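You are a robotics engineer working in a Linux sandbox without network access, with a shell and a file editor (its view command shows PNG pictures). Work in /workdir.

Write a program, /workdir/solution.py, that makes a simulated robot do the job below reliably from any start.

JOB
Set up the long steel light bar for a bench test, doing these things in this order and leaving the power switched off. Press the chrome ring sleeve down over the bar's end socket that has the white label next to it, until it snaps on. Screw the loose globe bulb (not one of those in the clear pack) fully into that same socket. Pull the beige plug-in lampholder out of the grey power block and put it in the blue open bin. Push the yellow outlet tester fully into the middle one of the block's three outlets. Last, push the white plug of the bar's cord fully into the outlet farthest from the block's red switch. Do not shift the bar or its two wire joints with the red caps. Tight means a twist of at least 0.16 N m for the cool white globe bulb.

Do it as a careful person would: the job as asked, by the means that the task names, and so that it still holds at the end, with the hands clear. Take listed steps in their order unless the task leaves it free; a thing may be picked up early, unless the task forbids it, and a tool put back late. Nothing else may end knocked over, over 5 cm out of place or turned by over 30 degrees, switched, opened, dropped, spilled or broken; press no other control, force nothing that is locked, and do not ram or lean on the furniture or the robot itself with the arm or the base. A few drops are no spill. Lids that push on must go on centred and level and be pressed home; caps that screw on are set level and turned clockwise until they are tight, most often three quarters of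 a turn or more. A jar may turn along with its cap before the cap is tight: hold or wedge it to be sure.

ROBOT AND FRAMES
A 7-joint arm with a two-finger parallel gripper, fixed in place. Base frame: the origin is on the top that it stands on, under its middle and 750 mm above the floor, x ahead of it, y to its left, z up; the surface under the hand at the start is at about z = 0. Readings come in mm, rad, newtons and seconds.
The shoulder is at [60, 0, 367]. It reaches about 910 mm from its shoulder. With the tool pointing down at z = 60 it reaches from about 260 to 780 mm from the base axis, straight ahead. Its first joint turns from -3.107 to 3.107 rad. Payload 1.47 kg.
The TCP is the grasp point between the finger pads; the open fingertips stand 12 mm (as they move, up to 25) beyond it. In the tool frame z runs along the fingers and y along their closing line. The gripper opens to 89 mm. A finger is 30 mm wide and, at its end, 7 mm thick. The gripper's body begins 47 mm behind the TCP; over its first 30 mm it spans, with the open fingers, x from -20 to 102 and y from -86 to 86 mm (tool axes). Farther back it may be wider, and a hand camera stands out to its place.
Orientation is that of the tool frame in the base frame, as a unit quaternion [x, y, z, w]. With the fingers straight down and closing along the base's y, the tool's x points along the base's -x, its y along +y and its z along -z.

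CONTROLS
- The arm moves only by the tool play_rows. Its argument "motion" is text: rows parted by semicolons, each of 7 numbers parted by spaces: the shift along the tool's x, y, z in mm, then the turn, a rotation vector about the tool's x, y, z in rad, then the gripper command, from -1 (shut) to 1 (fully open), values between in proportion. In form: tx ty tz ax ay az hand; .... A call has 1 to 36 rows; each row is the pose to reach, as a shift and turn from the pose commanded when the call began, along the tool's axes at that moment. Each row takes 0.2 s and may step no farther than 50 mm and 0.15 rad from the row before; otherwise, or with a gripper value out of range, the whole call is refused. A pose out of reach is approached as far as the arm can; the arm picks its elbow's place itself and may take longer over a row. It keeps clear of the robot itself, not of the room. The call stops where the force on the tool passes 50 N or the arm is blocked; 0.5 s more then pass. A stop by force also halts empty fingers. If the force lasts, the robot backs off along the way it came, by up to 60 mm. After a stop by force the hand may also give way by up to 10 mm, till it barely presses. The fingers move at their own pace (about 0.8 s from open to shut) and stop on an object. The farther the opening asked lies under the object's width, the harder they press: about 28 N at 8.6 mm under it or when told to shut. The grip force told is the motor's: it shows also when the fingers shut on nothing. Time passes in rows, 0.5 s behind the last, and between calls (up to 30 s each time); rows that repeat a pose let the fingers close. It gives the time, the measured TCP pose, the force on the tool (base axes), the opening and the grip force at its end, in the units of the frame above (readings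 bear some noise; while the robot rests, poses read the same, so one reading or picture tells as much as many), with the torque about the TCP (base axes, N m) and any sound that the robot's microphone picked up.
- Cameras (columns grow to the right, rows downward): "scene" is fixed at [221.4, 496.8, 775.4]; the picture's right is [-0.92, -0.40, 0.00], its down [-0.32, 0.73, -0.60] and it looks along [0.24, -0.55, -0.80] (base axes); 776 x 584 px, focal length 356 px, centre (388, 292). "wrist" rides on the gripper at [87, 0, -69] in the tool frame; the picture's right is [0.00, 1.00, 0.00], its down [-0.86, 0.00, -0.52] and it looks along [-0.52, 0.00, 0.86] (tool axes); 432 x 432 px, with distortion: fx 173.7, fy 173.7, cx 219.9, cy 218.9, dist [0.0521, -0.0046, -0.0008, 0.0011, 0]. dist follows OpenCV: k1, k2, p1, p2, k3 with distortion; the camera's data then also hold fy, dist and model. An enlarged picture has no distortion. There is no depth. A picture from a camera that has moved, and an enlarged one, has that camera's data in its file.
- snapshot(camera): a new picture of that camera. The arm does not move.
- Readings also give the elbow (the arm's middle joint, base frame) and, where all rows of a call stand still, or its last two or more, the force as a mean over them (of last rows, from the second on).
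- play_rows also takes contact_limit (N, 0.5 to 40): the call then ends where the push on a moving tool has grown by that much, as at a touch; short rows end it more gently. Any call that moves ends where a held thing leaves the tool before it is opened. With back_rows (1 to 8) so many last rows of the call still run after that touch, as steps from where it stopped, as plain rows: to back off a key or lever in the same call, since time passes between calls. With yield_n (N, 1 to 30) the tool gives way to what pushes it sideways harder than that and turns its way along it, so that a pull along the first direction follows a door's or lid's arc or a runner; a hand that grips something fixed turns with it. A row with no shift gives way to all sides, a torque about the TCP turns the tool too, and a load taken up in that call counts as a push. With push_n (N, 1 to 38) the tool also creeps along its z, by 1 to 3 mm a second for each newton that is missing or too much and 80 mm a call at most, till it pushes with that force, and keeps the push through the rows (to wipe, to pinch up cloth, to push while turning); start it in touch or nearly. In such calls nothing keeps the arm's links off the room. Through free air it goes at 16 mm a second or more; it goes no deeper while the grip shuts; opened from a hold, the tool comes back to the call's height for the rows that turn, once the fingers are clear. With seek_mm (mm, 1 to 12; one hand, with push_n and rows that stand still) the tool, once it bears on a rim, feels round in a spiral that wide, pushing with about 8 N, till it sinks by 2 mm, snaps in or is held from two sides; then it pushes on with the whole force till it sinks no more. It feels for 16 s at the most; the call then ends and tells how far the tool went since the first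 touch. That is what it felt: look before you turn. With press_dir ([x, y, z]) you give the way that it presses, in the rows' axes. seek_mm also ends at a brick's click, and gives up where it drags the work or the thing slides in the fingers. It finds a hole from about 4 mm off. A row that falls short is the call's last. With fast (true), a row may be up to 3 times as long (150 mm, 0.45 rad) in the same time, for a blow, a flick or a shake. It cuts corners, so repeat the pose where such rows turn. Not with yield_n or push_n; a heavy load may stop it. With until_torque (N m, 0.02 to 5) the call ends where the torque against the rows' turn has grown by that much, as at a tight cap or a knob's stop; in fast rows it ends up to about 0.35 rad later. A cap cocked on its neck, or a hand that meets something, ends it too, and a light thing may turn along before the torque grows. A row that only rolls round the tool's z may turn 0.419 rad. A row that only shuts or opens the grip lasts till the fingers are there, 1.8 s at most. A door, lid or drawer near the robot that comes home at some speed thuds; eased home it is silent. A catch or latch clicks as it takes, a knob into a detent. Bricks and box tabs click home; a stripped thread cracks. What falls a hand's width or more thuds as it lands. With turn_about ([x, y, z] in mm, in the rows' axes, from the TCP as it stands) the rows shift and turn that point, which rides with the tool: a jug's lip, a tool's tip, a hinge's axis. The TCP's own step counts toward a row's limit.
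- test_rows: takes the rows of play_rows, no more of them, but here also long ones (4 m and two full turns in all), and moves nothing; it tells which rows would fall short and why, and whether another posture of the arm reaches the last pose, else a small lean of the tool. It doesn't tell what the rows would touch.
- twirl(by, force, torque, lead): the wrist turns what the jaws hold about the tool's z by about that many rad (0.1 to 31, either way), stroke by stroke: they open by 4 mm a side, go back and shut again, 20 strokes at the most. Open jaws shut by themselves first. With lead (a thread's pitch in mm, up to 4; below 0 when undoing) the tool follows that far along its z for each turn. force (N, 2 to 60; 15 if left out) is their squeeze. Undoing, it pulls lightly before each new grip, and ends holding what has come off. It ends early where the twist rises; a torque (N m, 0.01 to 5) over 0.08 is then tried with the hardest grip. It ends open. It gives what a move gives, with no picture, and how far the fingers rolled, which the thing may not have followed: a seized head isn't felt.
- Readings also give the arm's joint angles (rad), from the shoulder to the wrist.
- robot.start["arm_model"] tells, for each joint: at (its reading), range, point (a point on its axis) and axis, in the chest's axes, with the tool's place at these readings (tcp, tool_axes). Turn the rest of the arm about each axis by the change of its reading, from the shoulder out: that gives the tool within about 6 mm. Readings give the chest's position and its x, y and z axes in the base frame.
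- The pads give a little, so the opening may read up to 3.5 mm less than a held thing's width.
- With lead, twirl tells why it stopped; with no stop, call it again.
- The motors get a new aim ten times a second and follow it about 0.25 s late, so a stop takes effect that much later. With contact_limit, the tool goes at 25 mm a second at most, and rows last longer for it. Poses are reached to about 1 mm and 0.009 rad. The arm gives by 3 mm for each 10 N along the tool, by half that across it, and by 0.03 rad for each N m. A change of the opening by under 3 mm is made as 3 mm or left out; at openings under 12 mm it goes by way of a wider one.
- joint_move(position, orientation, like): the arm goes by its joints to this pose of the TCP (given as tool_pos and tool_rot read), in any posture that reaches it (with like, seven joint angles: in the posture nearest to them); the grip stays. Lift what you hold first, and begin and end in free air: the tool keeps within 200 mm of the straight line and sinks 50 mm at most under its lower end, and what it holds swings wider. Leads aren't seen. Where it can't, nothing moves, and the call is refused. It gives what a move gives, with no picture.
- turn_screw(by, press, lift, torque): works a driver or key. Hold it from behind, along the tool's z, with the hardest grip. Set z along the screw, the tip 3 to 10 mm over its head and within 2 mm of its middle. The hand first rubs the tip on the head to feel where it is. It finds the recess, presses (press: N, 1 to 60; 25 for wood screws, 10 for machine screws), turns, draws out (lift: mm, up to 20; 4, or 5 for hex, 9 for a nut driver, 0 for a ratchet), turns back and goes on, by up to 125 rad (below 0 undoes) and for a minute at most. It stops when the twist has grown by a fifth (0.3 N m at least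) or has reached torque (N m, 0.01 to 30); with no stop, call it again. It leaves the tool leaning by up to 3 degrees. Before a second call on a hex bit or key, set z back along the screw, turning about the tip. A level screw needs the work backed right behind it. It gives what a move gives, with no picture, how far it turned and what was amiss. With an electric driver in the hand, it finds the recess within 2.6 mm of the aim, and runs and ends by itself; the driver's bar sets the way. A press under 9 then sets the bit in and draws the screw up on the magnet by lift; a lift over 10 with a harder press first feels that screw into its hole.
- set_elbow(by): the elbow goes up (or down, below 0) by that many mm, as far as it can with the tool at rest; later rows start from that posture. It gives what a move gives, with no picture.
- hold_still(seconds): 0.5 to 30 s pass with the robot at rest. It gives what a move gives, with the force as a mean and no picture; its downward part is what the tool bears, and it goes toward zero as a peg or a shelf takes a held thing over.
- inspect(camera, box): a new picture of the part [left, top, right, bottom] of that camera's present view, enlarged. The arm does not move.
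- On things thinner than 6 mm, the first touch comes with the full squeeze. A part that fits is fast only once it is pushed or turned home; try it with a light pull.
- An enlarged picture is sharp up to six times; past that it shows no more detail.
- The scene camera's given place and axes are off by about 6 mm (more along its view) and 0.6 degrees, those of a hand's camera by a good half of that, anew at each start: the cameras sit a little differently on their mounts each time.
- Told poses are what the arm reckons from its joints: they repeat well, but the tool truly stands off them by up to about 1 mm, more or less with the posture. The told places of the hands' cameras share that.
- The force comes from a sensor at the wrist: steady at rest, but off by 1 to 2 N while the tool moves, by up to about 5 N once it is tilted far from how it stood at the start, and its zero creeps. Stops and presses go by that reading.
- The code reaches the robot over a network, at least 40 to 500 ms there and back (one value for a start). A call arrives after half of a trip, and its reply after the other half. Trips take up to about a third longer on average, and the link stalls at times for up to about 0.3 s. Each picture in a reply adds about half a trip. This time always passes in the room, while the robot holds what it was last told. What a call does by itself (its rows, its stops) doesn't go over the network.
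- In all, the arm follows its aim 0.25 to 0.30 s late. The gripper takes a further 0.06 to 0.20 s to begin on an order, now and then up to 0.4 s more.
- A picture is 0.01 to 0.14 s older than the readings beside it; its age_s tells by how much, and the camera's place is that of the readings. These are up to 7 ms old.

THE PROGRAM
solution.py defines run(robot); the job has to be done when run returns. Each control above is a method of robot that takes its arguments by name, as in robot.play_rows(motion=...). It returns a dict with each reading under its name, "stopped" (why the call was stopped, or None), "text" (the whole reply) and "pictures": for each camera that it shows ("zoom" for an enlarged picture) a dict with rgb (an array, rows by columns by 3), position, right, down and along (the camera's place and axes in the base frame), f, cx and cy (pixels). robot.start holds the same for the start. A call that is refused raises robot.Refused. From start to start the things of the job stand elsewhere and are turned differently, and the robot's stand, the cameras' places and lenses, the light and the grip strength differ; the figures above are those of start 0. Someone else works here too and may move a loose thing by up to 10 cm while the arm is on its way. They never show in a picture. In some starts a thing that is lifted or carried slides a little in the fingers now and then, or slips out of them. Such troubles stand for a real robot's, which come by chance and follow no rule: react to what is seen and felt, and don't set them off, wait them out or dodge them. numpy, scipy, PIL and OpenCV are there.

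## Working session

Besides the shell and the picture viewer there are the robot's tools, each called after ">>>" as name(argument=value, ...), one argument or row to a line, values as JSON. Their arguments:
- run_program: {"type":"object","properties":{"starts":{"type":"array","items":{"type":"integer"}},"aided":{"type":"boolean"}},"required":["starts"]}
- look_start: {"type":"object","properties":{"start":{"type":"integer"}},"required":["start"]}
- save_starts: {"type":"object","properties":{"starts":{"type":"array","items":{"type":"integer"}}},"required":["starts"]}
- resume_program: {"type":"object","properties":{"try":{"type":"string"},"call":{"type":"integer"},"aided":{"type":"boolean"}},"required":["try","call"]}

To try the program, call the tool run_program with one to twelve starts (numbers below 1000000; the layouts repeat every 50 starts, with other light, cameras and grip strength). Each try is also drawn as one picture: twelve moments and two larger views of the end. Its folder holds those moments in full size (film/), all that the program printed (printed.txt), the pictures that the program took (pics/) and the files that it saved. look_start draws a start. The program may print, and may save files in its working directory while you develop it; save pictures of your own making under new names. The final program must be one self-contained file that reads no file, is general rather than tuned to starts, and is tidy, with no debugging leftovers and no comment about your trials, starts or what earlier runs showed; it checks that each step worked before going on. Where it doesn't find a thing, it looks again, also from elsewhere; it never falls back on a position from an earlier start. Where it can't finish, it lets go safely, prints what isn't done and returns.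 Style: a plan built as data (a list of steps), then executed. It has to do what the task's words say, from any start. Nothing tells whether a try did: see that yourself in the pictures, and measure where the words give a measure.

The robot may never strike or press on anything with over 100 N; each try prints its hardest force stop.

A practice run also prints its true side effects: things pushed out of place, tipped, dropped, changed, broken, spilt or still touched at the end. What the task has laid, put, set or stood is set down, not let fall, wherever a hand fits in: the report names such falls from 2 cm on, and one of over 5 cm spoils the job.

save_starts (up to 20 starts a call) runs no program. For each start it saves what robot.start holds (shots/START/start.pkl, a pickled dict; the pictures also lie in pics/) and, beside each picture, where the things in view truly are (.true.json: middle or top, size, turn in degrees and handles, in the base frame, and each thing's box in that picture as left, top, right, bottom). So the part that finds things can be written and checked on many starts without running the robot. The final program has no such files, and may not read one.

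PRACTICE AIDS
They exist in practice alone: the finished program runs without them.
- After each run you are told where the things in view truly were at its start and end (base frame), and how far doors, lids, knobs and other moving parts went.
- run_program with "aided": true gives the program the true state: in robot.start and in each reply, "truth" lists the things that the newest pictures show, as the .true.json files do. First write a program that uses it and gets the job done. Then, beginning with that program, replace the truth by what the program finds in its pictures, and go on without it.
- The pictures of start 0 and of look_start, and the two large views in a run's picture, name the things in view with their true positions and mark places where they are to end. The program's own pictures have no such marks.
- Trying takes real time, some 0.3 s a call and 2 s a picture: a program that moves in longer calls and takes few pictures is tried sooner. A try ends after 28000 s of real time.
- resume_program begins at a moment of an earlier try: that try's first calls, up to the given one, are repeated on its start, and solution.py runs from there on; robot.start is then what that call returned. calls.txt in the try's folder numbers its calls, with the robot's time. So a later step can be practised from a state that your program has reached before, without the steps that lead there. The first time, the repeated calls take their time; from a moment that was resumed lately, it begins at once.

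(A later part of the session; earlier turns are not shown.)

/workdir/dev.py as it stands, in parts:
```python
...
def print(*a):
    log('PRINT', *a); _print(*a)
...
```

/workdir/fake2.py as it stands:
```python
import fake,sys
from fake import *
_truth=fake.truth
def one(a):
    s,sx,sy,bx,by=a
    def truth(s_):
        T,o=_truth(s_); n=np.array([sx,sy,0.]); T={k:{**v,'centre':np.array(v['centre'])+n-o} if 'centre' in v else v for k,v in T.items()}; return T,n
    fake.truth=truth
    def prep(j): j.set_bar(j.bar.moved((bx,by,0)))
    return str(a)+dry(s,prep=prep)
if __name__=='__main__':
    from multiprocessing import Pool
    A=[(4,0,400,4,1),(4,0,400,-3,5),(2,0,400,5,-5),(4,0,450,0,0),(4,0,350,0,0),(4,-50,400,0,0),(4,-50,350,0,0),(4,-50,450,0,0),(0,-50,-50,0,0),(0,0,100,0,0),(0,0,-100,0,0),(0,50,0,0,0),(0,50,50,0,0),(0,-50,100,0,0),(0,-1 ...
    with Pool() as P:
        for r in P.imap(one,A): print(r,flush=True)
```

>>> run_program(
  starts=[35,36,37,38,39,40,41,42,43,44],
)

```text
start 35: the program ran to its end; ended at 941 s after 662 calls; force stops 0; side effects: none; picture: runs/102_start35/film.png
truly, at the start (base frame, mm): fourth lampholder middle [279.0, 203.0, 17.0], turned to 0.0 degrees (shut -2.0, open 2.0); plug-in lampholder middle [240.0, -295.0, 53.0], turned -90.0 degrees; parts bin top [438.0, -257.0, 4.0], turned -171.0 degrees; outlet tester middle [328.0, -91.0, 14.0], turned -107.0 degrees; middle bench outlet middle [240.0, -245.0, 31.0], turned -90.0 degrees; extension cord plug middle [71.0, 320.0, 8.0], turned -91.0 degrees; left bench outlet middle [240.0, -195.0, 31.0], turned -90.0 degrees; cool white globe bulb middle [440.0, 50.0, 50.0], turned -90.0 degrees; packed mirror middle [623.0, 357.0, 280.0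], turned -90.0 degrees; mounting crossbar middle [375.0, 209.0, 1.0], turned -111.0 degrees; chrome socket sleeve middle [448.0, 277.0, 11.0], turned -90.0 degrees; parts dish middle [590.0, -205.0, 21.0], turned -90.0 degrees; battery cap middle [324.0, -177.0, 10.0], turned 99.0 degrees; parts bin middle [438.0, -257.0, 38.0], turned -171.0 degrees
truly, at the end (base frame, mm): plug-in lampholder middle [441.0, -258.0, 33.0], turned -20.0 degrees; parts bin top [438.0, -257.0, 4.0], turned -171.0 degrees; outlet tester middle [236.0, -245.0, 59.0], turned -90.0 degrees; middle bench outlet middle [240.0, -245.0, 31.0], turned -90.0 degrees; extension cord plug middle [239.0, -195.0, 49.0], turned -90.0 degrees; left bench outlet middle [240.0, -195.0, 31.0], turned -90.0 degrees; cool white globe bulb middle [274.0, 206.0, 66.0], turned -81.0 degrees; battery cap middle [324.0, -177.0, 10.0], turned 99.0 degrees; chrome socket sleeve middle [274.0, 206.0, 33.0], turned -79.0 degrees; mounting crossbar middle [375.0, 209.0, 1.0], turned -111.0 degrees; parts bin middle [438.0, -257.0, 38.0], turned -171.0 degrees; voltage pen middle [335.0, -250.0, 9.0], turned 99.0 degrees; insulation offcut middle [580.0, -190.0, 16.0], turned 108.0 degrees; insulation offcut middle [606.0, -188.0, 16.0], turned 108.0 degrees; parts dish middle [590.0, -205.0, 21.0], turned -90.0 degrees; insulation offcut middle [602.0, -215.0, 16.0], turned 108.0 degrees
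truly, parts that move: fourth lampholder turns from -2 (shut) to 2 (open) degrees: 0 at the start, 0 to 0.9 on the way, 0.7 at the end; voltage pen button slides from 0 (shut) to 2 (open) mm: -0 at the start, -0 to -0 on the way, -0 at the end; third lampholder turns from -2 (shut) to 2 (open) degrees: 0 at the start, 0 to 0 on the way, 0 at the end; power block switch turns from -12 (shut) to 12 (open) degrees: -12 at the start, -12 to -12 on the way, -12 at the end; dimmer knob turns from -135 (shut) to 135 (open) degrees: 135 at the start, 135 to 135 on the way, 135 at the end; test button slides from 0 (shut) to 3 (open) mm: -0 at the start, -0 to -0 on the way, -0 at the end; reset button slides from 0 (shut) to 3 (open) mm: -0 at the start, -0 to -0 on the way, -0 at the end; desk lamp shade turns from 0 (shut) to 30 (open) degrees: -0 at the start, -0 to -0 on the way, -0 at the end
While trying to press the sleeve onto the labelled socket: the sleeve did not snap on.
The job is done.

start 36: the program ran to its end; ended at 1075 s after 724 calls; force stops 1, the hardest at 50 N; side effects: none; picture: runs/102_start36/film.png
truly, at the start (base frame, mm): fourth lampholder middle [279.0, 603.0, 17.0], turned to 0.0 degrees (shut -2.0, open 2.0); plug-in lampholder middle [240.0, 105.0, 53.0], turned -90.0 degrees; parts bin top [431.0, 142.0, 4.0], turned -2.0 degrees; outlet tester middle [329.0, 309.0, 14.0], turned -107.0 degrees; middle bench outlet middle [240.0, 155.0, 31.0], turned -90.0 degrees; extension cord plug middle [71.0, 720.0, 8.0], turned -91.0 degrees; left bench outlet middle [240.0, 205.0, 31.0], turned -90.0 degrees; battery cap middle [325.0, 223.0, 10.0], turned 99.0 degrees; voltage pen middle [335.0, 150.0, 9.0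], turned 99.0 degrees; reset button middle [230.0, 66.0, 42.0], slid to -0.0 (shut 0.0, open 3.0); cool white globe bulb middle [440.0, 450.0, 50.0], turned -90.0 degrees; parts bin middle [431.0, 142.0, 38.0], turned -2.0 degrees; power block switch middle [240.0, 8.0, 44.0], turned to -12.0 degrees (shut -12.0, open 12.0); dimmer knob middle [240.0, -63.0, 47.0], turned to 135.0 degrees (shut -135.0, open 135.0)
truly, at the end (base frame, mm): plug-in lampholder middle [417.0, 154.0, 22.0], turned -107.0 degrees; parts bin top [431.0, 142.0, 4.0], turned -2.0 degrees; outlet tester middle [236.0, 155.0, 59.0], turned -90.0 degrees; middle bench outlet middle [240.0, 155.0, 31.0], turned -90.0 degrees; extension cord plug middle [240.0, 205.0, 49.0], turned -90.0 degrees; left bench outlet middle [240.0, 205.0, 31.0], turned -90.0 degrees; power block switch middle [240.0, 8.0, 44.0], turned to -12.0 degrees (shut -12.0, open 12.0); cross screwdriver middle [345.0, -75.0, 15.0], turned -84.0 degrees; dimmer knob middle [240.0, -63.0, 47.0], turned to 135.0 degrees (shut -135.0, open 135.0); test button middle [250.0, 66.0, 42.0], slid to -0.0 (shut 0.0, open 3.0); reset button middle [230.0, 66.0, 42.0], slid to -0.0 (shut 0.0, open 3.0); parts bin middle [431.0, 142.0, 38.0], turned -2.0 degrees; voltage pen middle [335.0, 150.0, 9.0], turned 99.0 degrees; cardboard bulb tray middle [605.0, -65.0, 14.0], turned -90.0 degrees; insulating tape middle [250.0, -172.0, 10.0], turned -90.0 degrees; battery cap middle [325.0, 223.0, 10.0], turned 99.0 degrees
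truly, parts that move: fourth lampholder turns from -2 (shut) to 2 (open) degrees: 0 at the start, 0 to 0.2 on the way, 0 at the end; reset button slides from 0 (shut) to 3 (open) mm: -0 at the start, -0 to -0 on the way, -0 at the end; power block switch turns from -12 (shut) to 12 (open) degrees: -12 at the start, -12 to -12 on the way, -12 at the end; dimmer knob turns from -135 (shut) to 135 (open) degrees: 135 at the start, 135 to 135 on the way, 135 at the end; test button slides from 0 (shut) to 3 (open) mm: -0 at the start, -0 to -0 on the way, -0 at the end; voltage pen button slides from 0 (shut) to 2 (open) mm: -0 at the start, -0 to -0 on the way, -0 at the end; third lampholder turns from -2 (shut) to 2 (open) degrees: 0 at the start, 0 to 0 on the way, 0 at the end
While trying to pay out more cord: the cord does not stay out.
While trying to pay out more cord: the cord does not stay out.
While trying to pay out more cord: the cord does not stay out.
Not done: pay out more cord

start 37: the program ran to its end; ended at 845 s after 594 calls; force stops 0; side effects: none; picture: runs/102_start37/film.png
truly, at the start (base frame, mm): fourth lampholder middle [279.0, 603.0, 17.0], turned to 0.0 degrees (shut -2.0, open 2.0); plug-in lampholder middle [240.0, 105.0, 53.0], turned -90.0 degrees; parts bin top [456.0, -16.0, 4.0], turned 175.0 degrees; outlet tester middle [329.0, 309.0, 14.0], turned -107.0 degrees; middle bench outlet middle [240.0, 155.0, 31.0], turned -90.0 degrees; extension cord plug middle [71.0, 720.0, 8.0], turned -91.0 degrees; left bench outlet middle [240.0, 205.0, 31.0], turned -90.0 degrees
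truly, at the end (base frame, mm): plug-in lampholder middle [441.0, -12.0, 22.0], turned -139.0 degrees; parts bin top [456.0, -16.0, 4.0], turned 175.0 degrees; outlet tester middle [236.0, 155.0, 59.0], turned -90.0 degrees; middle bench outlet middle [240.0, 155.0, 31.0], turned -90.0 degrees; extension cord plug middle [239.0, 205.0, 49.0], turned -91.0 degrees; left bench outlet middle [240.0, 205.0, 31.0], turned -90.0 degrees; parts bin middle [456.0, -16.0, 38.0], turned 175.0 degrees; power block switch middle [240.0, 8.0, 44.0], turned to -12.0 degrees (shut -12.0, open 12.0); cross screwdriver middle [345.0, -75.0, 15.0], turned -84.0 degrees; test button middle [250.0, 66.0, 42.0], slid to -0.0 (shut 0.0, open 3.0); dimmer knob middle [240.0, -63.0, 47.0], turned to 135.0 degrees (shut -135.0, open 135.0); reset button middle [230.0, 66.0, 42.0], slid to -0.0 (shut 0.0, open 3.0); voltage pen middle [335.0, 150.0, 9.0], turned 99.0 degrees; cardboard bulb tray middle [605.0, -65.0, 14.0], turned -90.0 degrees; insulating tape middle [250.0, -172.0, 10.0], turned -90.0 degrees; battery cap middle [325.0, 223.0, 10.0], turned 99.0 degrees
truly, parts that move: fourth lampholder turns from -2 (shut) to 2 (open) degrees: 0 at the start, 0 to 0.1 on the way, -0 at the end; reset button slides from 0 (shut) to 3 (open) mm: -0 at the start, -0 to -0 on the way, -0 at the end; power block switch turns from -12 (shut) to 12 (open) degrees: -12 at the start, -12 to -12 on the way, -12 at the end; dimmer knob turns from -135 (shut) to 135 (open) degrees: 135 at the start, 135 to 135 on the way, 135 at the end; test button slides from 0 (shut) to 3 (open) mm: -0 at the start, -0 to -0 on the way, -0 at the end; voltage pen button slides from 0 (shut) to 2 (open) mm: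 -0 at the start, -0 to -0 on the way, -0 at the end; third lampholder turns from -2 (shut) to 2 (open) degrees: 0 at the start, 0 to 0 on the way, 0 at the end
The job is done.

start 38: the program ran to its end; ended at 234 s after 144 calls; force stops 0; side effects: none; picture: runs/102_start38/film.png
truly, at the start (base frame, mm): fourth lampholder middle [229.0, 153.0, 17.0], turned to 0.0 degrees (shut -2.0, open 2.0); plug-in lampholder middle [190.0, -345.0, 53.0], turned -90.0 degrees; parts bin top [396.0, -335.0, 4.0], turned 1.0 degrees; outlet tester middle [278.0, -141.0, 14.0], turned -107.0 degrees; middle bench outlet middle [190.0, -295.0, 31.0], turned -90.0 degrees; extension cord plug middle [21.0, 270.0, 8.0], turned -91.0 degrees; left bench outlet middle [190.0, -245.0, 31.0], turned -90.0 degrees; parts bin middle [396.0, -335.0, 38.0], turned 1.0 degrees; parts dish middle [540.0, -255.0, 21.0], turned -90.0 degrees; voltage pen button middle [288.0, -314.0, 20.0], slid to -0.0 (shut 0.0, open 2.0); battery cap middle [274.0, -227.0, 10.0], turned 99.0 degrees; cool white globe bulb middle [390.0, 0.0, 50.0], turned -90.0 degrees; voltage pen middle [285.0, -300.0, 9.0], turned 99.0 degrees
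truly, at the end (base frame, mm): fourth lampholder middle [229.0, 153.0, 17.0], turned to 0.0 degrees (shut -2.0, open 2.0); plug-in lampholder middle [190.0, -345.0, 53.0], turned -90.0 degrees; outlet tester middle [278.0, -141.0, 14.0], turned -107.0 degrees; middle bench outlet middle [190.0, -295.0, 31.0], turned -90.0 degrees; extension cord plug middle [21.0, 270.0, 8.0], turned -91.0 degrees; left bench outlet middle [190.0, -245.0, 31.0], turned -90.0 degrees; chrome socket sleeve middle [391.0, -135.0, 11.0], turned -150.0 degrees; cool white globe bulb middle [390.0, 0.0, 50.0], turned -90.0 degrees; battery cap middle [274.0, -227.0, 10.0], turned 99.0 degrees; insulation offcut middle [530.0, -240.0, 16.0], turned 108.0 degrees; insulation offcut middle [522.0, -270.0, 16.0], turned 108.0 degrees; parts bin middle [396.0, -335.0, 38.0], turned 1.0 degrees; parts dish middle [540.0, -255.0, 21.0], turned -90.0 degrees; insulation offcut middle [556.0, -238.0, 16.0], turned 108.0 degrees; voltage pen middle [285.0, -300.0, 9.0], turned 99.0 degrees; insulation offcut middle [552.0, -265.0, 16.0], turned 108.0 degrees
truly, parts that move: fourth lampholder turns from -2 (shut) to 2 (open) degrees: 0 at the start, 0 to 0 on the way, 0 at the end; voltage pen button slides from 0 (shut) to 2 (open) mm: -0 at the start, -0 to -0 on the way, -0 at the end; power block switch turns from -12 (shut) to 12 (open) degrees: -12 at the start, -12 to -12 on the way, -12 at the end; test button slides from 0 (shut) to 3 (open) mm: -0 at the start, -0 to -0 on the way, -0 at the end; reset button slides from 0 (shut) to 3 (open) mm: -0 at the start, -0 to -0 on the way, -0 at the end; dimmer knob turns from -135 (shut) to 135 (open) degrees: 135 at the start, 135 to 135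 on the way, 135 at the end; third lampholder turns from -2 (shut) to 2 (open) degrees: 0 at the start, 0 to 0 on the way, 0 at the end; desk lamp shade turns from 0 (shut) to 30 (open) degrees: -0 at the start, -0 to -0 on the way, -0 at the end
While trying to press the sleeve onto the labelled socket: there is no way to reach it.
While trying to press the sleeve onto the labelled socket: there is no way to reach it.
While trying to press the sleeve onto the labelled socket: there is no way to reach it.
While trying to press the sleeve onto the labelled socket: there is no way to reach it.
While trying to press the sleeve onto the labelled socket: there is no way to reach it.
While trying to press the sleeve onto the labelled socket: there is no way to reach it.
While trying to press the sleeve onto the labelled socket: there is no way to reach it.
While trying to press the sleeve onto the labelled socket: there is no way to reach it.
Not done: press the sleeve onto the labelled socket; set the bulb in that socket; screw the bulb tight; move the lampholder from the block to the bin; push the tester into the middle outlet; note where the red caps lie; make room round the plug; bring the plug across the bar; pay out slack cord; draw the cord halfway; pay out more cord; push the plug into the outlet farthest from the switch; ease the slack cord back; leave the red caps where they were; take the hand away

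start 39: the program ran to its end; ended at 1165 s after 706 calls; force stops 0; side effects: none; picture: runs/102_start39/film.png
truly, at the start (base frame, mm): fourth lampholder middle [279.0, 253.0, 17.0], turned to 0.0 degrees (shut -2.0, open 2.0); plug-in lampholder middle [240.0, -245.0, 53.0], turned -90.0 degrees; parts bin top [462.0, -414.0, 4.0], turned 161.0 degrees; outlet tester middle [328.0, -41.0, 14.0], turned -107.0 degrees; middle bench outlet middle [240.0, -195.0, 31.0], turned -90.0 degrees; extension cord plug middle [71.0, 370.0, 8.0], turned -91.0 degrees; left bench outlet middle [240.0, -145.0, 31.0], turned -90.0 degrees; parts bin middle [462.0, -414.0, 38.0], turned 161.0 degrees; voltage pen button middle [338.0, -214.0, 20.0], slid to -0.0 (shut 0.0, open 2.0); test button middle [250.0, -284.0, 42.0], slid to -0.0 (shut 0.0, open 3.0); power block switch middle [240.0, -342.0, 44.0], turned to -12.0 degrees (shut -12.0, open 12.0); cross screwdriver middle [345.0, -425.0, 15.0], turned -84.0 degrees; reset button middle [230.0, -284.0, 42.0], slid to -0.0 (shut 0.0, open 3.0); voltage pen middle [335.0, -200.0, 9.0], turned 99.0 degrees; dimmer knob middle [240.0, -413.0, 47.0], turned to 135.0 degrees (shut -135.0, open 135.0); cardboard bulb tray middle [605.0, -415.0, 14.0], turned -90.0 degrees
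truly, at the end (base frame, mm): fourth lampholder middle [282.0, 254.0, 17.0], turned to -0.2 degrees (shut -2.0, open 2.0); plug-in lampholder middle [463.0, -416.0, 33.0], turned -49.0 degrees; parts bin top [462.0, -414.0, 4.0], turned 161.0 degrees; outlet tester middle [236.0, -195.0, 59.0], turned -90.0 degrees; middle bench outlet middle [240.0, -195.0, 31.0], turned -90.0 degrees; extension cord plug middle [240.0, -145.0, 49.0], turned -92.0 degrees; left bench outlet middle [240.0, -145.0, 31.0], turned -90.0 degrees; battery cap middle [325.0, -127.0, 10.0], turned 99.0 degrees; voltage pen middle [335.0, -200.0, 9.0], turned 99.0 degrees; extension cord middle [334.0, 221.0, 22.0]; cool white globe bulb middle [282.0, 254.0, 66.0], turned -81.0 degrees; insulation offcut middle [580.0, -140.0, 16.0], turned 108.0 degrees; insulation offcut middle [606.0, -138.0, 16.0], turned 108.0 degrees; parts dish middle [590.0, -155.0, 21.0], turned -90.0 degrees; chrome socket sleeve middle [282.0, 254.0, 33.0], turned -90.0 degrees; insulation offcut middle [602.0, -165.0, 16.0], turned 108.0 degrees
truly, parts that move: fourth lampholder turns from -2 (shut) to 2 (open) degrees: 0 at the start, -0.2 to 0 on the way, -0.2 at the end; voltage pen button slides from 0 (shut) to 2 (open) mm: -0 at the start, -0 to -0 on the way, -0 at the end; test button slides from 0 (shut) to 3 (open) mm: -0 at the start, -0 to -0 on the way, -0 at the end; power block switch turns from -12 (shut) to 12 (open) degrees: -12 at the start, -12 to -12 on the way, -12 at the end; reset button slides from 0 (shut) to 3 (open) mm: -0 at the start, -0 to -0 on the way, -0 at the end; dimmer knob turns from -135 (shut) to 135 (open) degrees: 135 at the start, 135 to 135 on the way, 135 at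 the end; third lampholder turns from -2 (shut) to 2 (open) degrees: 0 at the start, 0 to 0 on the way, 0 at the end; glass cleaner trigger turns from 0 (shut) to 20 (open) degrees: -0 at the start, -0 to -0 on the way, -0 at the end
While trying to push the tester into the middle outlet: the tester slipped out of the fingers.
Looking again: the fingers did not shut on the plug.
Looking again: the fingers met something on the way to the plug.
Looking again: the fingers met something on the way to the plug.
Looking again: the fingers did not shut on the plug.
Looking again: the fingers did not shut on the plug.
While trying to leave the red caps where they were: a red cap is seen 102 mm from its place.
While trying to leave the red caps where they were: a red cap is seen 102 mm from its place.
Not done: leave the red caps where they were

start 40: the program ran to its end; ended at 921 s after 603 calls; force stops 0; side effects: none; picture: runs/102_start40/film.png
truly, at the start (base frame, mm): fourth lampholder middle [279.0, 203.0, 17.0], turned to 0.0 degrees (shut -2.0, open 2.0); plug-in lampholder middle [240.0, -295.0, 53.0], turned -90.0 degrees; parts bin top [467.0, -399.0, 4.0], turned -173.0 degrees; outlet tester middle [328.0, -91.0, 14.0], turned -107.0 degrees; middle bench outlet middle [240.0, -245.0, 31.0], turned -90.0 degrees; extension cord plug middle [71.0, 320.0, 8.0], turned -91.0 degrees; left bench outlet middle [240.0, -195.0, 31.0], turned -90.0 degrees; voltage pen button middle [338.0, -264.0, 20.0], slid to -0.0 (shut 0.0, open 2.0); voltage pen middle [335.0, -250.0, 9.0], turned 99.0 degrees; parts bin middle [467.0, -399.0, 38.0], turned -173.0 degrees; battery cap middle [324.0, -177.0, 10.0], turned 99.0 degrees; parts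 dish middle [590.0, -205.0, 21.0], turned -90.0 degrees; test button middle [250.0, -334.0, 42.0], slid to -0.0 (shut 0.0, open 3.0); power block switch middle [240.0, -392.0, 44.0], turned to -12.0 degrees (shut -12.0, open 12.0); cross screwdriver middle [345.0, -475.0, 15.0], turned -84.0 degrees; dimmer knob middle [240.0, -463.0, 47.0], turned to 135.0 degrees (shut -135.0, open 135.0)
truly, at the end (base frame, mm): plug-in lampholder middle [468.0, -402.0, 33.0], turned -23.0 degrees; parts bin top [467.0, -399.0, 4.0], turned -173.0 degrees; outlet tester middle [237.0, -245.0, 59.0], turned -90.0 degrees; middle bench outlet middle [240.0, -245.0, 31.0], turned -90.0 degrees; extension cord plug middle [239.0, -195.0, 49.0], turned -91.0 degrees; left bench outlet middle [240.0, -195.0, 31.0], turned -90.0 degrees; cool white globe bulb middle [279.0, 203.0, 66.0], turned -84.0 degrees; battery cap middle [324.0, -177.0, 10.0], turned 99.0 degrees; chrome socket sleeve middle [279.0, 203.0, 33.0], turned -90.0 degrees; mounting crossbar middle [375.0, 209.0, 1.0], turned -111.0 degrees; voltage pen middle [335.0, -250.0, 9.0], turned 99.0 degrees; insulation offcut middle [572.0, -220.0, 16.0], turned 108.0 degrees; insulation offcut middle [606.0, -188.0, 16.0], turned 108.0 degrees; parts dish middle [590.0, -205.0, 21.0], turned -90.0 degrees; insulation offcut middle [602.0, -215.0, 16.0], turned 108.0 degrees; packed mirror middle [623.0, 357.0, 280.0], turned -90.0 degrees
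truly, parts that move: fourth lampholder turns from -2 (shut) to 2 (open) degrees: 0 at the start, -0.2 to 0 on the way, -0.2 at the end; voltage pen button slides from 0 (shut) to 2 (open) mm: -0 at the start, -0 to -0 on the way, -0 at the end; test button slides from 0 (shut) to 3 (open) mm: -0 at the start, -0 to -0 on the way, -0 at the end; power block switch turns from -12 (shut) to 12 (open) degrees: -12 at the start, -12 to -12 on the way, -12 at the end; dimmer knob turns from -135 (shut) to 135 (open) degrees: 135 at the start, 135 to 135 on the way, 135 at the end; reset button slides from 0 (shut) to 3 (open) mm: -0 at the start, -0 to -0 on the way, -0 at the end; third lampholder turns from -2 (shut) to 2 (open) degrees: 0 at the start, 0 to 0 on the way, -0 at the end; second lampholder turns from -2 (shut) to 2 (open) degrees: -0 at the start, -0 to -0 on the way, -0 at the end
While trying to push the tester into the middle outlet: the tester slipped out of the fingers.
The job is done.

start 41: the program ran to its end; ended at 861 s after 585 calls; force stops 0; side effects: none; picture: runs/102_start41/film.png
truly, at the start (base frame, mm): fourth lampholder middle [229.0, 203.0, 17.0], turned to 0.0 degrees (shut -2.0, open 2.0); plug-in lampholder middle [190.0, -295.0, 53.0], turned -90.0 degrees; parts bin top [427.0, -390.0, 4.0], turned 172.0 degrees; outlet tester middle [278.0, -91.0, 14.0], turned -107.0 degrees; middle bench outlet middle [190.0, -245.0, 31.0], turned -90.0 degrees; extension cord plug middle [21.0, 320.0, 8.0], turned -91.0 degrees; left bench outlet middle [190.0, -195.0, 31.0], turned -90.0 degrees; packed mirror middle [573.0, 357.0, 280.0], turned -90.0 degrees; chrome socket sleeve middle [398.0, 277.0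, 11.0], turned -90.0 degrees; desk lamp shade middle [332.0, 556.0, 403.0], turned to -0.0 degrees (shut 0.0, open 30.0); mounting crossbar middle [325.0, 209.0, 1.0], turned -111.0 degrees; cool white globe bulb middle [390.0, 50.0, 50.0], turned -90.0 degrees; desk lamp button middle [327.0, 579.0, 463.0], slid to -0.0 (shut 0.0, open 4.0); black lead middle [201.0, 362.0, 34.0]; third lampholder middle [214.0, 347.0, 17.0], turned to 0.0 degrees (shut -2.0, open 2.0); white lead middle [194.0, 366.0, 30.0]
truly, at the end (base frame, mm): plug-in lampholder middle [427.0, -392.0, 33.0], turned -38.0 degrees; parts bin top [427.0, -390.0, 4.0], turned 172.0 degrees; outlet tester middle [187.0, -245.0, 59.0], turned -90.0 degrees; middle bench outlet middle [190.0, -245.0, 31.0], turned -90.0 degrees; extension cord plug middle [190.0, -195.0, 49.0], turned -92.0 degrees; left bench outlet middle [190.0, -195.0, 31.0], turned -90.0 degrees; cool white globe bulb middle [230.0, 202.0, 66.0], turned -90.0 degrees; battery cap middle [274.0, -177.0, 10.0], turned 99.0 degrees; mounting crossbar middle [325.0, 209.0, 1.0], turned -111.0 degrees; chrome socket sleeve middle [230.0, 202.0, 33.0], turned -90.0 degrees; parts dish middle [540.0, -205.0, 21.0], turned -90.0 degrees; insulation offcut middle [552.0, -215.0, 16.0], turned 108.0 degrees; voltage pen middle [285.0, -250.0, 9.0], turned 99.0 degrees; packed mirror middle [573.0, 357.0, 280.0], turned -90.0 degrees
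truly, parts that move: fourth lampholder turns from -2 (shut) to 2 (open) degrees: 0 at the start, -0.2 to 0 on the way, -0.2 at the end; desk lamp shade turns from 0 (shut) to 30 (open) degrees: -0 at the start, -0 to -0 on the way, -0 at the end; desk lamp button slides from 0 (shut) to 4 (open) mm: -0 at the start, -0 to -0 on the way, -0 at the end; third lampholder turns from -2 (shut) to 2 (open) degrees: 0 at the start, 0 to 0 on the way, 0 at the end; test button slides from 0 (shut) to 3 (open) mm: -0 at the start, -0 to -0 on the way, -0 at the end; power block switch turns from -12 (shut) to 12 (open) degrees: -12 at the start, -12 to -12 on the way, -12 at the end; dimmer knob turns from -135 (shut) to 135 (open) degrees: 135 at the start, 135 to 135 on the way, 135 at the end; reset button slides from 0 (shut) to 3 (open) mm: -0 at the start, -0 to -0 on the way, -0 at the end
The job is done.

start 42: the program ran to its end; ended at 917 s after 644 calls; force stops 1, the hardest at 50 N; side effects: none; picture: runs/102_start42/film.png
truly, at the start (base frame, mm): fourth lampholder middle [279.0, 203.0, 17.0], turned to 0.0 degrees (shut -2.0, open 2.0); plug-in lampholder middle [240.0, -295.0, 53.0], turned -90.0 degrees; outlet tester middle [328.0, -91.0, 14.0], turned -107.0 degrees; middle bench outlet middle [240.0, -245.0, 31.0], turned -90.0 degrees; extension cord plug middle [71.0, 320.0, 8.0], turned -91.0 degrees; left bench outlet middle [240.0, -195.0, 31.0], turned -90.0 degrees; test button middle [250.0, -334.0, 42.0], slid to -0.0 (shut 0.0, open 3.0); reset button middle [230.0, -334.0, 42.0], slid to -0.0 (shut 0.0, open 3.0); power block switch middle [240.0, -392.0, 44.0], turned to -12.0 degrees (shut -12.0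, open 12.0); dimmer knob middle [240.0, -463.0, 47.0], turned to 135.0 degrees (shut -135.0, open 135.0); voltage pen middle [335.0, -250.0, 9.0], turned 99.0 degrees; battery cap middle [324.0, -177.0, 10.0], turned 99.0 degrees; cross screwdriver middle [345.0, -475.0, 15.0], turned -84.0 degrees; parts bin middle [466.0, -393.0, 38.0], turned 1.0 degrees; pliers middle [183.0, -499.0, 8.0], turned 88.0 degrees; insulating tape middle [250.0, -572.0, 10.0], turned -90.0 degrees
truly, at the end (base frame, mm): plug-in lampholder middle [466.0, -385.0, 33.0], turned -28.0 degrees; parts bin top [466.0, -393.0, 4.0], turned 1.0 degrees; outlet tester middle [236.0, -245.0, 59.0], turned -90.0 degrees; middle bench outlet middle [240.0, -245.0, 31.0], turned -90.0 degrees; extension cord plug middle [239.0, -195.0, 49.0], turned -90.0 degrees; left bench outlet middle [240.0, -195.0, 31.0], turned -90.0 degrees; cool white globe bulb middle [278.0, 205.0, 66.0], turned -82.0 degrees; battery cap middle [324.0, -177.0, 10.0], turned 99.0 degrees; chrome socket sleeve middle [278.0, 205.0, 33.0], turned -91.0 degrees; mounting crossbar middle [375.0, 209.0, 1.0], turned -111.0 degrees; voltage pen middle [335.0, -250.0, 9.0], turned 99.0 degrees; insulation offcut middle [572.0, -220.0, 16.0], turned 108.0 degrees; insulation offcut middle [606.0, -188.0, 16.0], turned 108.0 degrees; parts dish middle [590.0, -205.0, 21.0], turned -90.0 degrees; insulation offcut middle [602.0, -215.0, 16.0], turned 108.0 degrees; extension cord middle [176.0, 215.0, 15.0]
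truly, parts that move: fourth lampholder turns from -2 (shut) to 2 (open) degrees: 0 at the start, -0.2 to 0 on the way, -0.2 at the end; test button slides from 0 (shut) to 3 (open) mm: -0 at the start, -0 to -0 on the way, -0 at the end; reset button slides from 0 (shut) to 3 (open) mm: -0 at the start, -0 to -0 on the way, -0 at the end; power block switch turns from -12 (shut) to 12 (open) degrees: -12 at the start, -12 to -12 on the way, -12 at the end; dimmer knob turns from -135 (shut) to 135 (open) degrees: 135 at the start, 135 to 135 on the way, 135 at the end; third lampholder turns from -2 (shut) to 2 (open) degrees: 0 at the start, 0 to 0 on the way, 0 at the end; desk lamp shade turns from 0 (shut) to 30 (open) degrees: -0 at the start, -0 to -0 on the way, -0 at the end; voltage pen button slides from 0 (shut) to 2 (open) mm: -0 at the start, -0 to -0 on the way, -0 at the end
While trying to press the sleeve onto the labelled socket: the sleeve did not snap on.
Looking again: the tester is no longer where it was.
While trying to push the tester into the middle outlet: the tester slipped out of the fingers.
The job is done.

start 43: the program ran to its end; ended at 194 s after 136 calls; force stops 0; side effects: none; picture: runs/102_start43/film.png
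truly, at the start (base frame, mm): fourth lampholder middle [229.0, 153.0, 17.0], turned to 0.0 degrees (shut -2.0, open 2.0); plug-in lampholder middle [190.0, -345.0, 53.0], turned -90.0 degrees; outlet tester middle [278.0, -141.0, 14.0], turned -107.0 degrees; middle bench outlet middle [190.0, -295.0, 31.0], turned -90.0 degrees; extension cord plug middle [21.0, 270.0, 8.0], turned -91.0 degrees; left bench outlet middle [190.0, -245.0, 31.0], turned -90.0 degrees; packed mirror middle [573.0, 307.0, 280.0], turned -90.0 degrees; cool white globe bulb middle [390.0, 0.0, 50.0], turned -90.0 degrees; mounting crossbar middle [325.0, 159.0, 1.0], turned -111.0 degrees; chrome socket sleeve middle [398.0, 227.0, 11.0], turned -90.0 degrees; desk lamp shade middle [332.0, 506.0, 403.0], turned to -0.0 degrees (shut 0.0, open 30.0); desk lamp button middle [327.0, 529.0, 463.0], slid to -0.0 (shut 0.0, open 4.0); black lead middle [201.0, 312.0, 34.0]; third lampholder middle [214.0, 297.0, 17.0], turned to 0.0 degrees (shut -2.0, open 2.0); white lead middle [194.0, 316.0, 30.0]
truly, at the end (base frame, mm): fourth lampholder middle [229.0, 153.0, 17.0], turned to 0.0 degrees (shut -2.0, open 2.0); plug-in lampholder middle [190.0, -345.0, 53.0], turned -90.0 degrees; outlet tester middle [278.0, -141.0, 14.0], turned -107.0 degrees; middle bench outlet middle [190.0, -295.0, 31.0], turned -90.0 degrees; extension cord plug middle [21.0, 270.0, 8.0], turned -91.0 degrees; left bench outlet middle [190.0, -245.0, 31.0], turned -90.0 degrees; chrome socket sleeve middle [392.0, -137.0, 11.0], turned -150.0 degrees; cool white globe bulb middle [390.0, 0.0, 50.0], turned -90.0 degrees; battery cap middle [274.0, -227.0, 10.0], turned 99.0 degrees; insulation offcut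 middle [530.0, -240.0, 16.0], turned 108.0 degrees; insulation offcut middle [522.0, -270.0, 16.0], turned 108.0 degrees; parts dish middle [540.0, -255.0, 21.0], turned -90.0 degrees; insulation offcut middle [556.0, -238.0, 16.0], turned 108.0 degrees; voltage pen middle [285.0, -300.0, 9.0], turned 99.0 degrees; insulation offcut middle [552.0, -265.0, 16.0], turned 108.0 degrees; parts bin middle [417.0, -442.0, 38.0], turned -4.0 degrees
truly, parts that move: fourth lampholder turns from -2 (shut) to 2 (open) degrees: 0 at the start, 0 to 0 on the way, 0 at the end; desk lamp shade turns from 0 (shut) to 30 (open) degrees: -0 at the start, -0 to -0 on the way, -0 at the end; desk lamp button slides from 0 (shut) to 4 (open) mm: -0 at the start, -0 to -0 on the way, -0 at the end; third lampholder turns from -2 (shut) to 2 (open) degrees: 0 at the start, 0 to 0 on the way, 0 at the end; test button slides from 0 (shut) to 3 (open) mm: -0 at the start, -0 to -0 on the way, -0 at the end; power block switch turns from -12 (shut) to 12 (open) degrees: -12 at the start, -12 to -12 on the way, -12 at the end; dimmer knob turns from -135 (shut) to 135 (open) degrees: 135 at the start, 135 to 135 on the way, 135 at the end; reset button slides from 0 (shut) to 3 (open) mm: -0 at the start, -0 to -0 on the way, -0 at the end
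While trying to press the sleeve onto the labelled socket: there is no way to reach it.
While trying to press the sleeve onto the labelled socket: there is no way to reach it.
While trying to press the sleeve onto the labelled socket: there is no way to reach it.
While trying to press the sleeve onto the labelled socket: there is no way to reach it.
While trying to press the sleeve onto the labelled socket: there is no way to reach it.
While trying to press the sleeve onto the labelled socket: there is no way to reach it.
While trying to press the sleeve onto the labelled socket: there is no way to reach it.
While trying to press the sleeve onto the labelled socket: there is no way to reach it.
Not done: press the sleeve onto the labelled socket; set the bulb in that socket; screw the bulb tight; move the lampholder from the block to the bin; push the tester into the middle outlet; note where the red caps lie; make room round the plug; bring the plug across the bar; pay out slack cord; draw the cord halfway; pay out more cord; push the plug into the outlet farthest from the switch; ease the slack cord back; leave the red caps where they were; take the hand away

start 44: the program ran to its end; ended at 1170 s after 692 calls; force stops 1, the hardest at 50 N; side effects: none; picture: runs/102_start44/film.png
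truly, at the start (base frame, mm): fourth lampholder middle [279.0, 153.0, 17.0], turned to 0.0 degrees (shut -2.0, open 2.0); plug-in lampholder middle [240.0, -345.0, 53.0], turned -90.0 degrees; parts bin top [439.0, -314.0, 4.0], turned -175.0 degrees; outlet tester middle [328.0, -141.0, 14.0], turned -107.0 degrees; middle bench outlet middle [240.0, -295.0, 31.0], turned -90.0 degrees; extension cord plug middle [71.0, 270.0, 8.0], turned -91.0 degrees; left bench outlet middle [240.0, -245.0, 31.0], turned -90.0 degrees; test button middle [250.0, -384.0, 42.0], slid to -0.0 (shut 0.0, open 3.0); reset button middle [230.0, -384.0, 42.0], slid to -0.0 (shut 0.0, open 3.0); power block switch middle [240.0, -442.0, 44.0], turned to -12.0 degrees (shut -12.0, open 12.0); dimmer knob middle [240.0, -513.0, 47.0], turned to 135.0 degrees (shut -135.0, open 135.0); voltage pen middle [335.0, -300.0, 9.0], turned 99.0 degrees; cross screwdriver middle [345.0, -525.0, 15.0], turned -84.0 degrees; parts bin middle [439.0, -314.0, 38.0], turned -175.0 degrees; battery cap middle [324.0, -227.0, 10.0], turned 99.0 degrees; pliers middle [183.0, -549.0, 8.0], turned 88.0 degrees
truly, at the end (base frame, mm): plug-in lampholder middle [441.0, -316.0, 33.0], turned -25.0 degrees; parts bin top [439.0, -314.0, 4.0], turned -175.0 degrees; outlet tester middle [236.0, -295.0, 59.0], turned -90.0 degrees; middle bench outlet middle [240.0, -295.0, 31.0], turned -90.0 degrees; extension cord plug middle [239.0, -245.0, 49.0], turned -90.0 degrees; left bench outlet middle [240.0, -245.0, 31.0], turned -90.0 degrees; cool white globe bulb middle [279.0, 157.0, 66.0], turned -83.0 degrees; chrome socket sleeve middle [279.0, 157.0, 33.0], turned -93.0 degrees; mounting crossbar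 middle [375.0, 159.0, 1.0], turned -111.0 degrees; battery cap middle [324.0, -227.0, 10.0], turned 99.0 degrees; packed mirror middle [623.0, 307.0, 280.0], turned -90.0 degrees; extension cord middle [174.0, 164.0, 15.0]; insulation offcut middle [580.0, -240.0, 16.0], turned 108.0 degrees; voltage pen middle [335.0, -300.0, 9.0], turned 99.0 degrees; parts bin middle [439.0, -314.0, 38.0], turned -175.0 degrees; insulation offcut middle [606.0, -238.0, 16.0], turned 108.0 degrees
truly, parts that move: fourth lampholder turns from -2 (shut) to 2 (open) degrees: 0 at the start, -0.4 to 0 on the way, -0.4 at the end; test button slides from 0 (shut) to 3 (open) mm: -0 at the start, -0 to -0 on the way, -0 at the end; reset button slides from 0 (shut) to 3 (open) mm: -0 at the start, -0 to -0 on the way, -0 at the end; power block switch turns from -12 (shut) to 12 (open) degrees: -12 at the start, -12 to -12 on the way, -12 at the end; dimmer knob turns from -135 (shut) to 135 (open) degrees: 135 at the start, 135 to 135 on the way, 135 at the end; third lampholder turns from -2 (shut) to 2 (open) degrees: 0 at the start, 0 to 0 on the way, -0 at the end; voltage pen button slides from 0 (shut) to 2 (open) mm: -0 at the start, -0 to -0 on the way, -0 at the end; second lampholder turns from -2 (shut) to 2 (open) degrees: -0 at the start, -0 to -0 on the way, -0 at the end
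While trying to press the sleeve onto the labelled socket: the sleeve did not snap on.
While trying to ease the slack cord back: there is no way to reach it.
While trying to ease the slack cord back: there is no way to reach it.
Not done: ease the slack cord back
```

```bash
cd /workdir; ls runs/102_start39 runs/102_start39/pics | head -30; tail -n +480 runs/102_start39/calls.txt | head -3 | cut -c1-300; ls runs/102_start39/pics | wc -l; ls runs/102_start39/pics | tail -4; cat off.py; wc -l fake.py fake2.py
```

```text
runs/102_start39:
calls.txt
film
film.png
pics
printed.txt
solution.py

runs/102_start39/pics:
000_scene.json
000_scene.png
000_wrist.json
000_wrist.png
005_wrist.json
005_wrist.png
008_wrist.json
008_wrist.png
012_wrist.json
012_wrist.png
019_zoom.json
019_zoom.png
022_zoom.json
022_zoom.png
024_zoom.json
024_zoom.png
027_zoom.json
027_zoom.png
029_zoom.json
029_zoom.png
034_wrist.json
480 820.8 s play_rows
481 821.9 s play_rows
482 824.5 s play_rows
204
757_zoom.json
757_zoom.png
760_zoom.json
760_zoom.png
# offline Job rebuilt from a saved step state
import pickle,glob,time,numpy as np
from lib import *
np.set_printoptions(precision=2,suppress=True,linewidth=200)
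def _dec(v):
    if isinstance(v, tuple) and len(v) == 3 and isinstance(v[0], str) and v[0] == 'Pose': return Pose(v[1], v[2])
    if isinstance(v, dict): return {k: _dec(x) for k, x in v.items()}
    if type(v) in (tuple, list): return type(v)(_dec(x) for x in v)
    return v
class R: Refused=RuntimeError
def job(run,step):
    S=pickle.load(open(sorted(glob.glob('runs/'+run+'*'))[0]+'/states.pkl','rb'))[step]
    for p in S['start']['pictures'].values(): p['rgb']=np.zeros((432,432,3),np.uint8)
    r=R(); r.start=S['start']; j=Job(r); vars(j).update(_dec(S['job'])); j.room.solids.clear(); j.room.solids.update(_dec(S['solids'])); j.eye.mount=_dec(S['mount']); return j
def why(j,path,opening,skip=()):
    a=j.arm
    for p in path:
        gs={n:a.hand_gap(p,opening,[m for m in j.room.solids if m not in (n,'table')]) for n in j.room.solids if n not in (*skip,'table')}
        n=min(gs,key=gs.get); qs=a.kin.postures(p)
        print(p.p,'wrist %.0f'%norm(p.backed(247).p-a.kin.shoulder),n,'%.0f'%gs[n],[(q.round(1).tolist(),round(a.link_gap(q,skip))) for q in qs[:2]])
  83 fake.py
  15 fake2.py
  98 total
```

View /workdir/runs/102_start39/film.png

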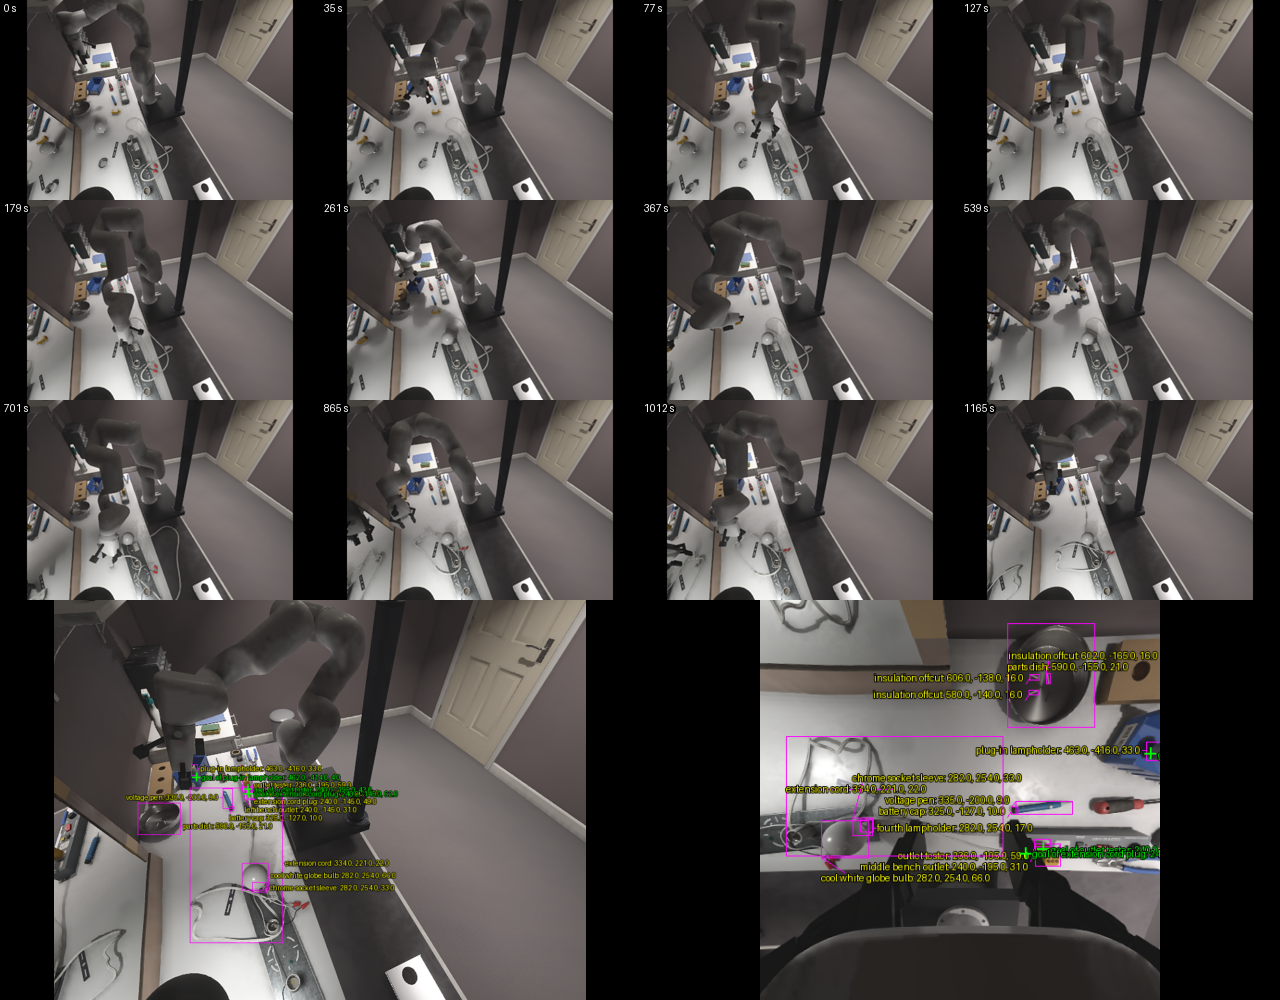

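```bash
cd /workdir && cat > pm.py <<'E'
# pm.py RUN first last cols size : montage of a run's own pictures by number
import sys,glob,cv2,numpy as np,os
d=sorted(glob.glob('runs/'+sys.argv[1]+'*'))[0]; a,b,cols,sz=map(int,sys.argv[2:6]); ims=[]
for f in sorted(glob.glob(d+'/pics/*.png')):
    n=int(os.path.basename(f).split('_')[0])
    if a<=n<=b:
        im=cv2.resize(cv2.imread(f),(sz,sz),interpolation=cv2.INTER_AREA); cv2.putText(im,str(n),(3,14),0,.5,(0,255,255)); ims.append(im)
while len(ims)%cols: ims.append(ims[0]*0)
cv2.imwrite('v/s.png',np.vstack([np.hstack(ims[i:i+cols]) for i in range(0,len(ims),cols)])); print(len(ims))
E
python pm.py 102_start39 400 800 8 200; cat runs/102_start39/pics/757_zoom.json | head -c 600
```

```text
48
{"position": [179.0, 449.2, 288.4], "right": [0.9676, -0.2525, -0.0008], "down": [-0.2525, -0.9676, -0.0021], "along": [-0.0002, 0.0022, -1.0], "f": 471.1, "cx": 219.9, "cy": 224.6, "age_s": 0.029}
```

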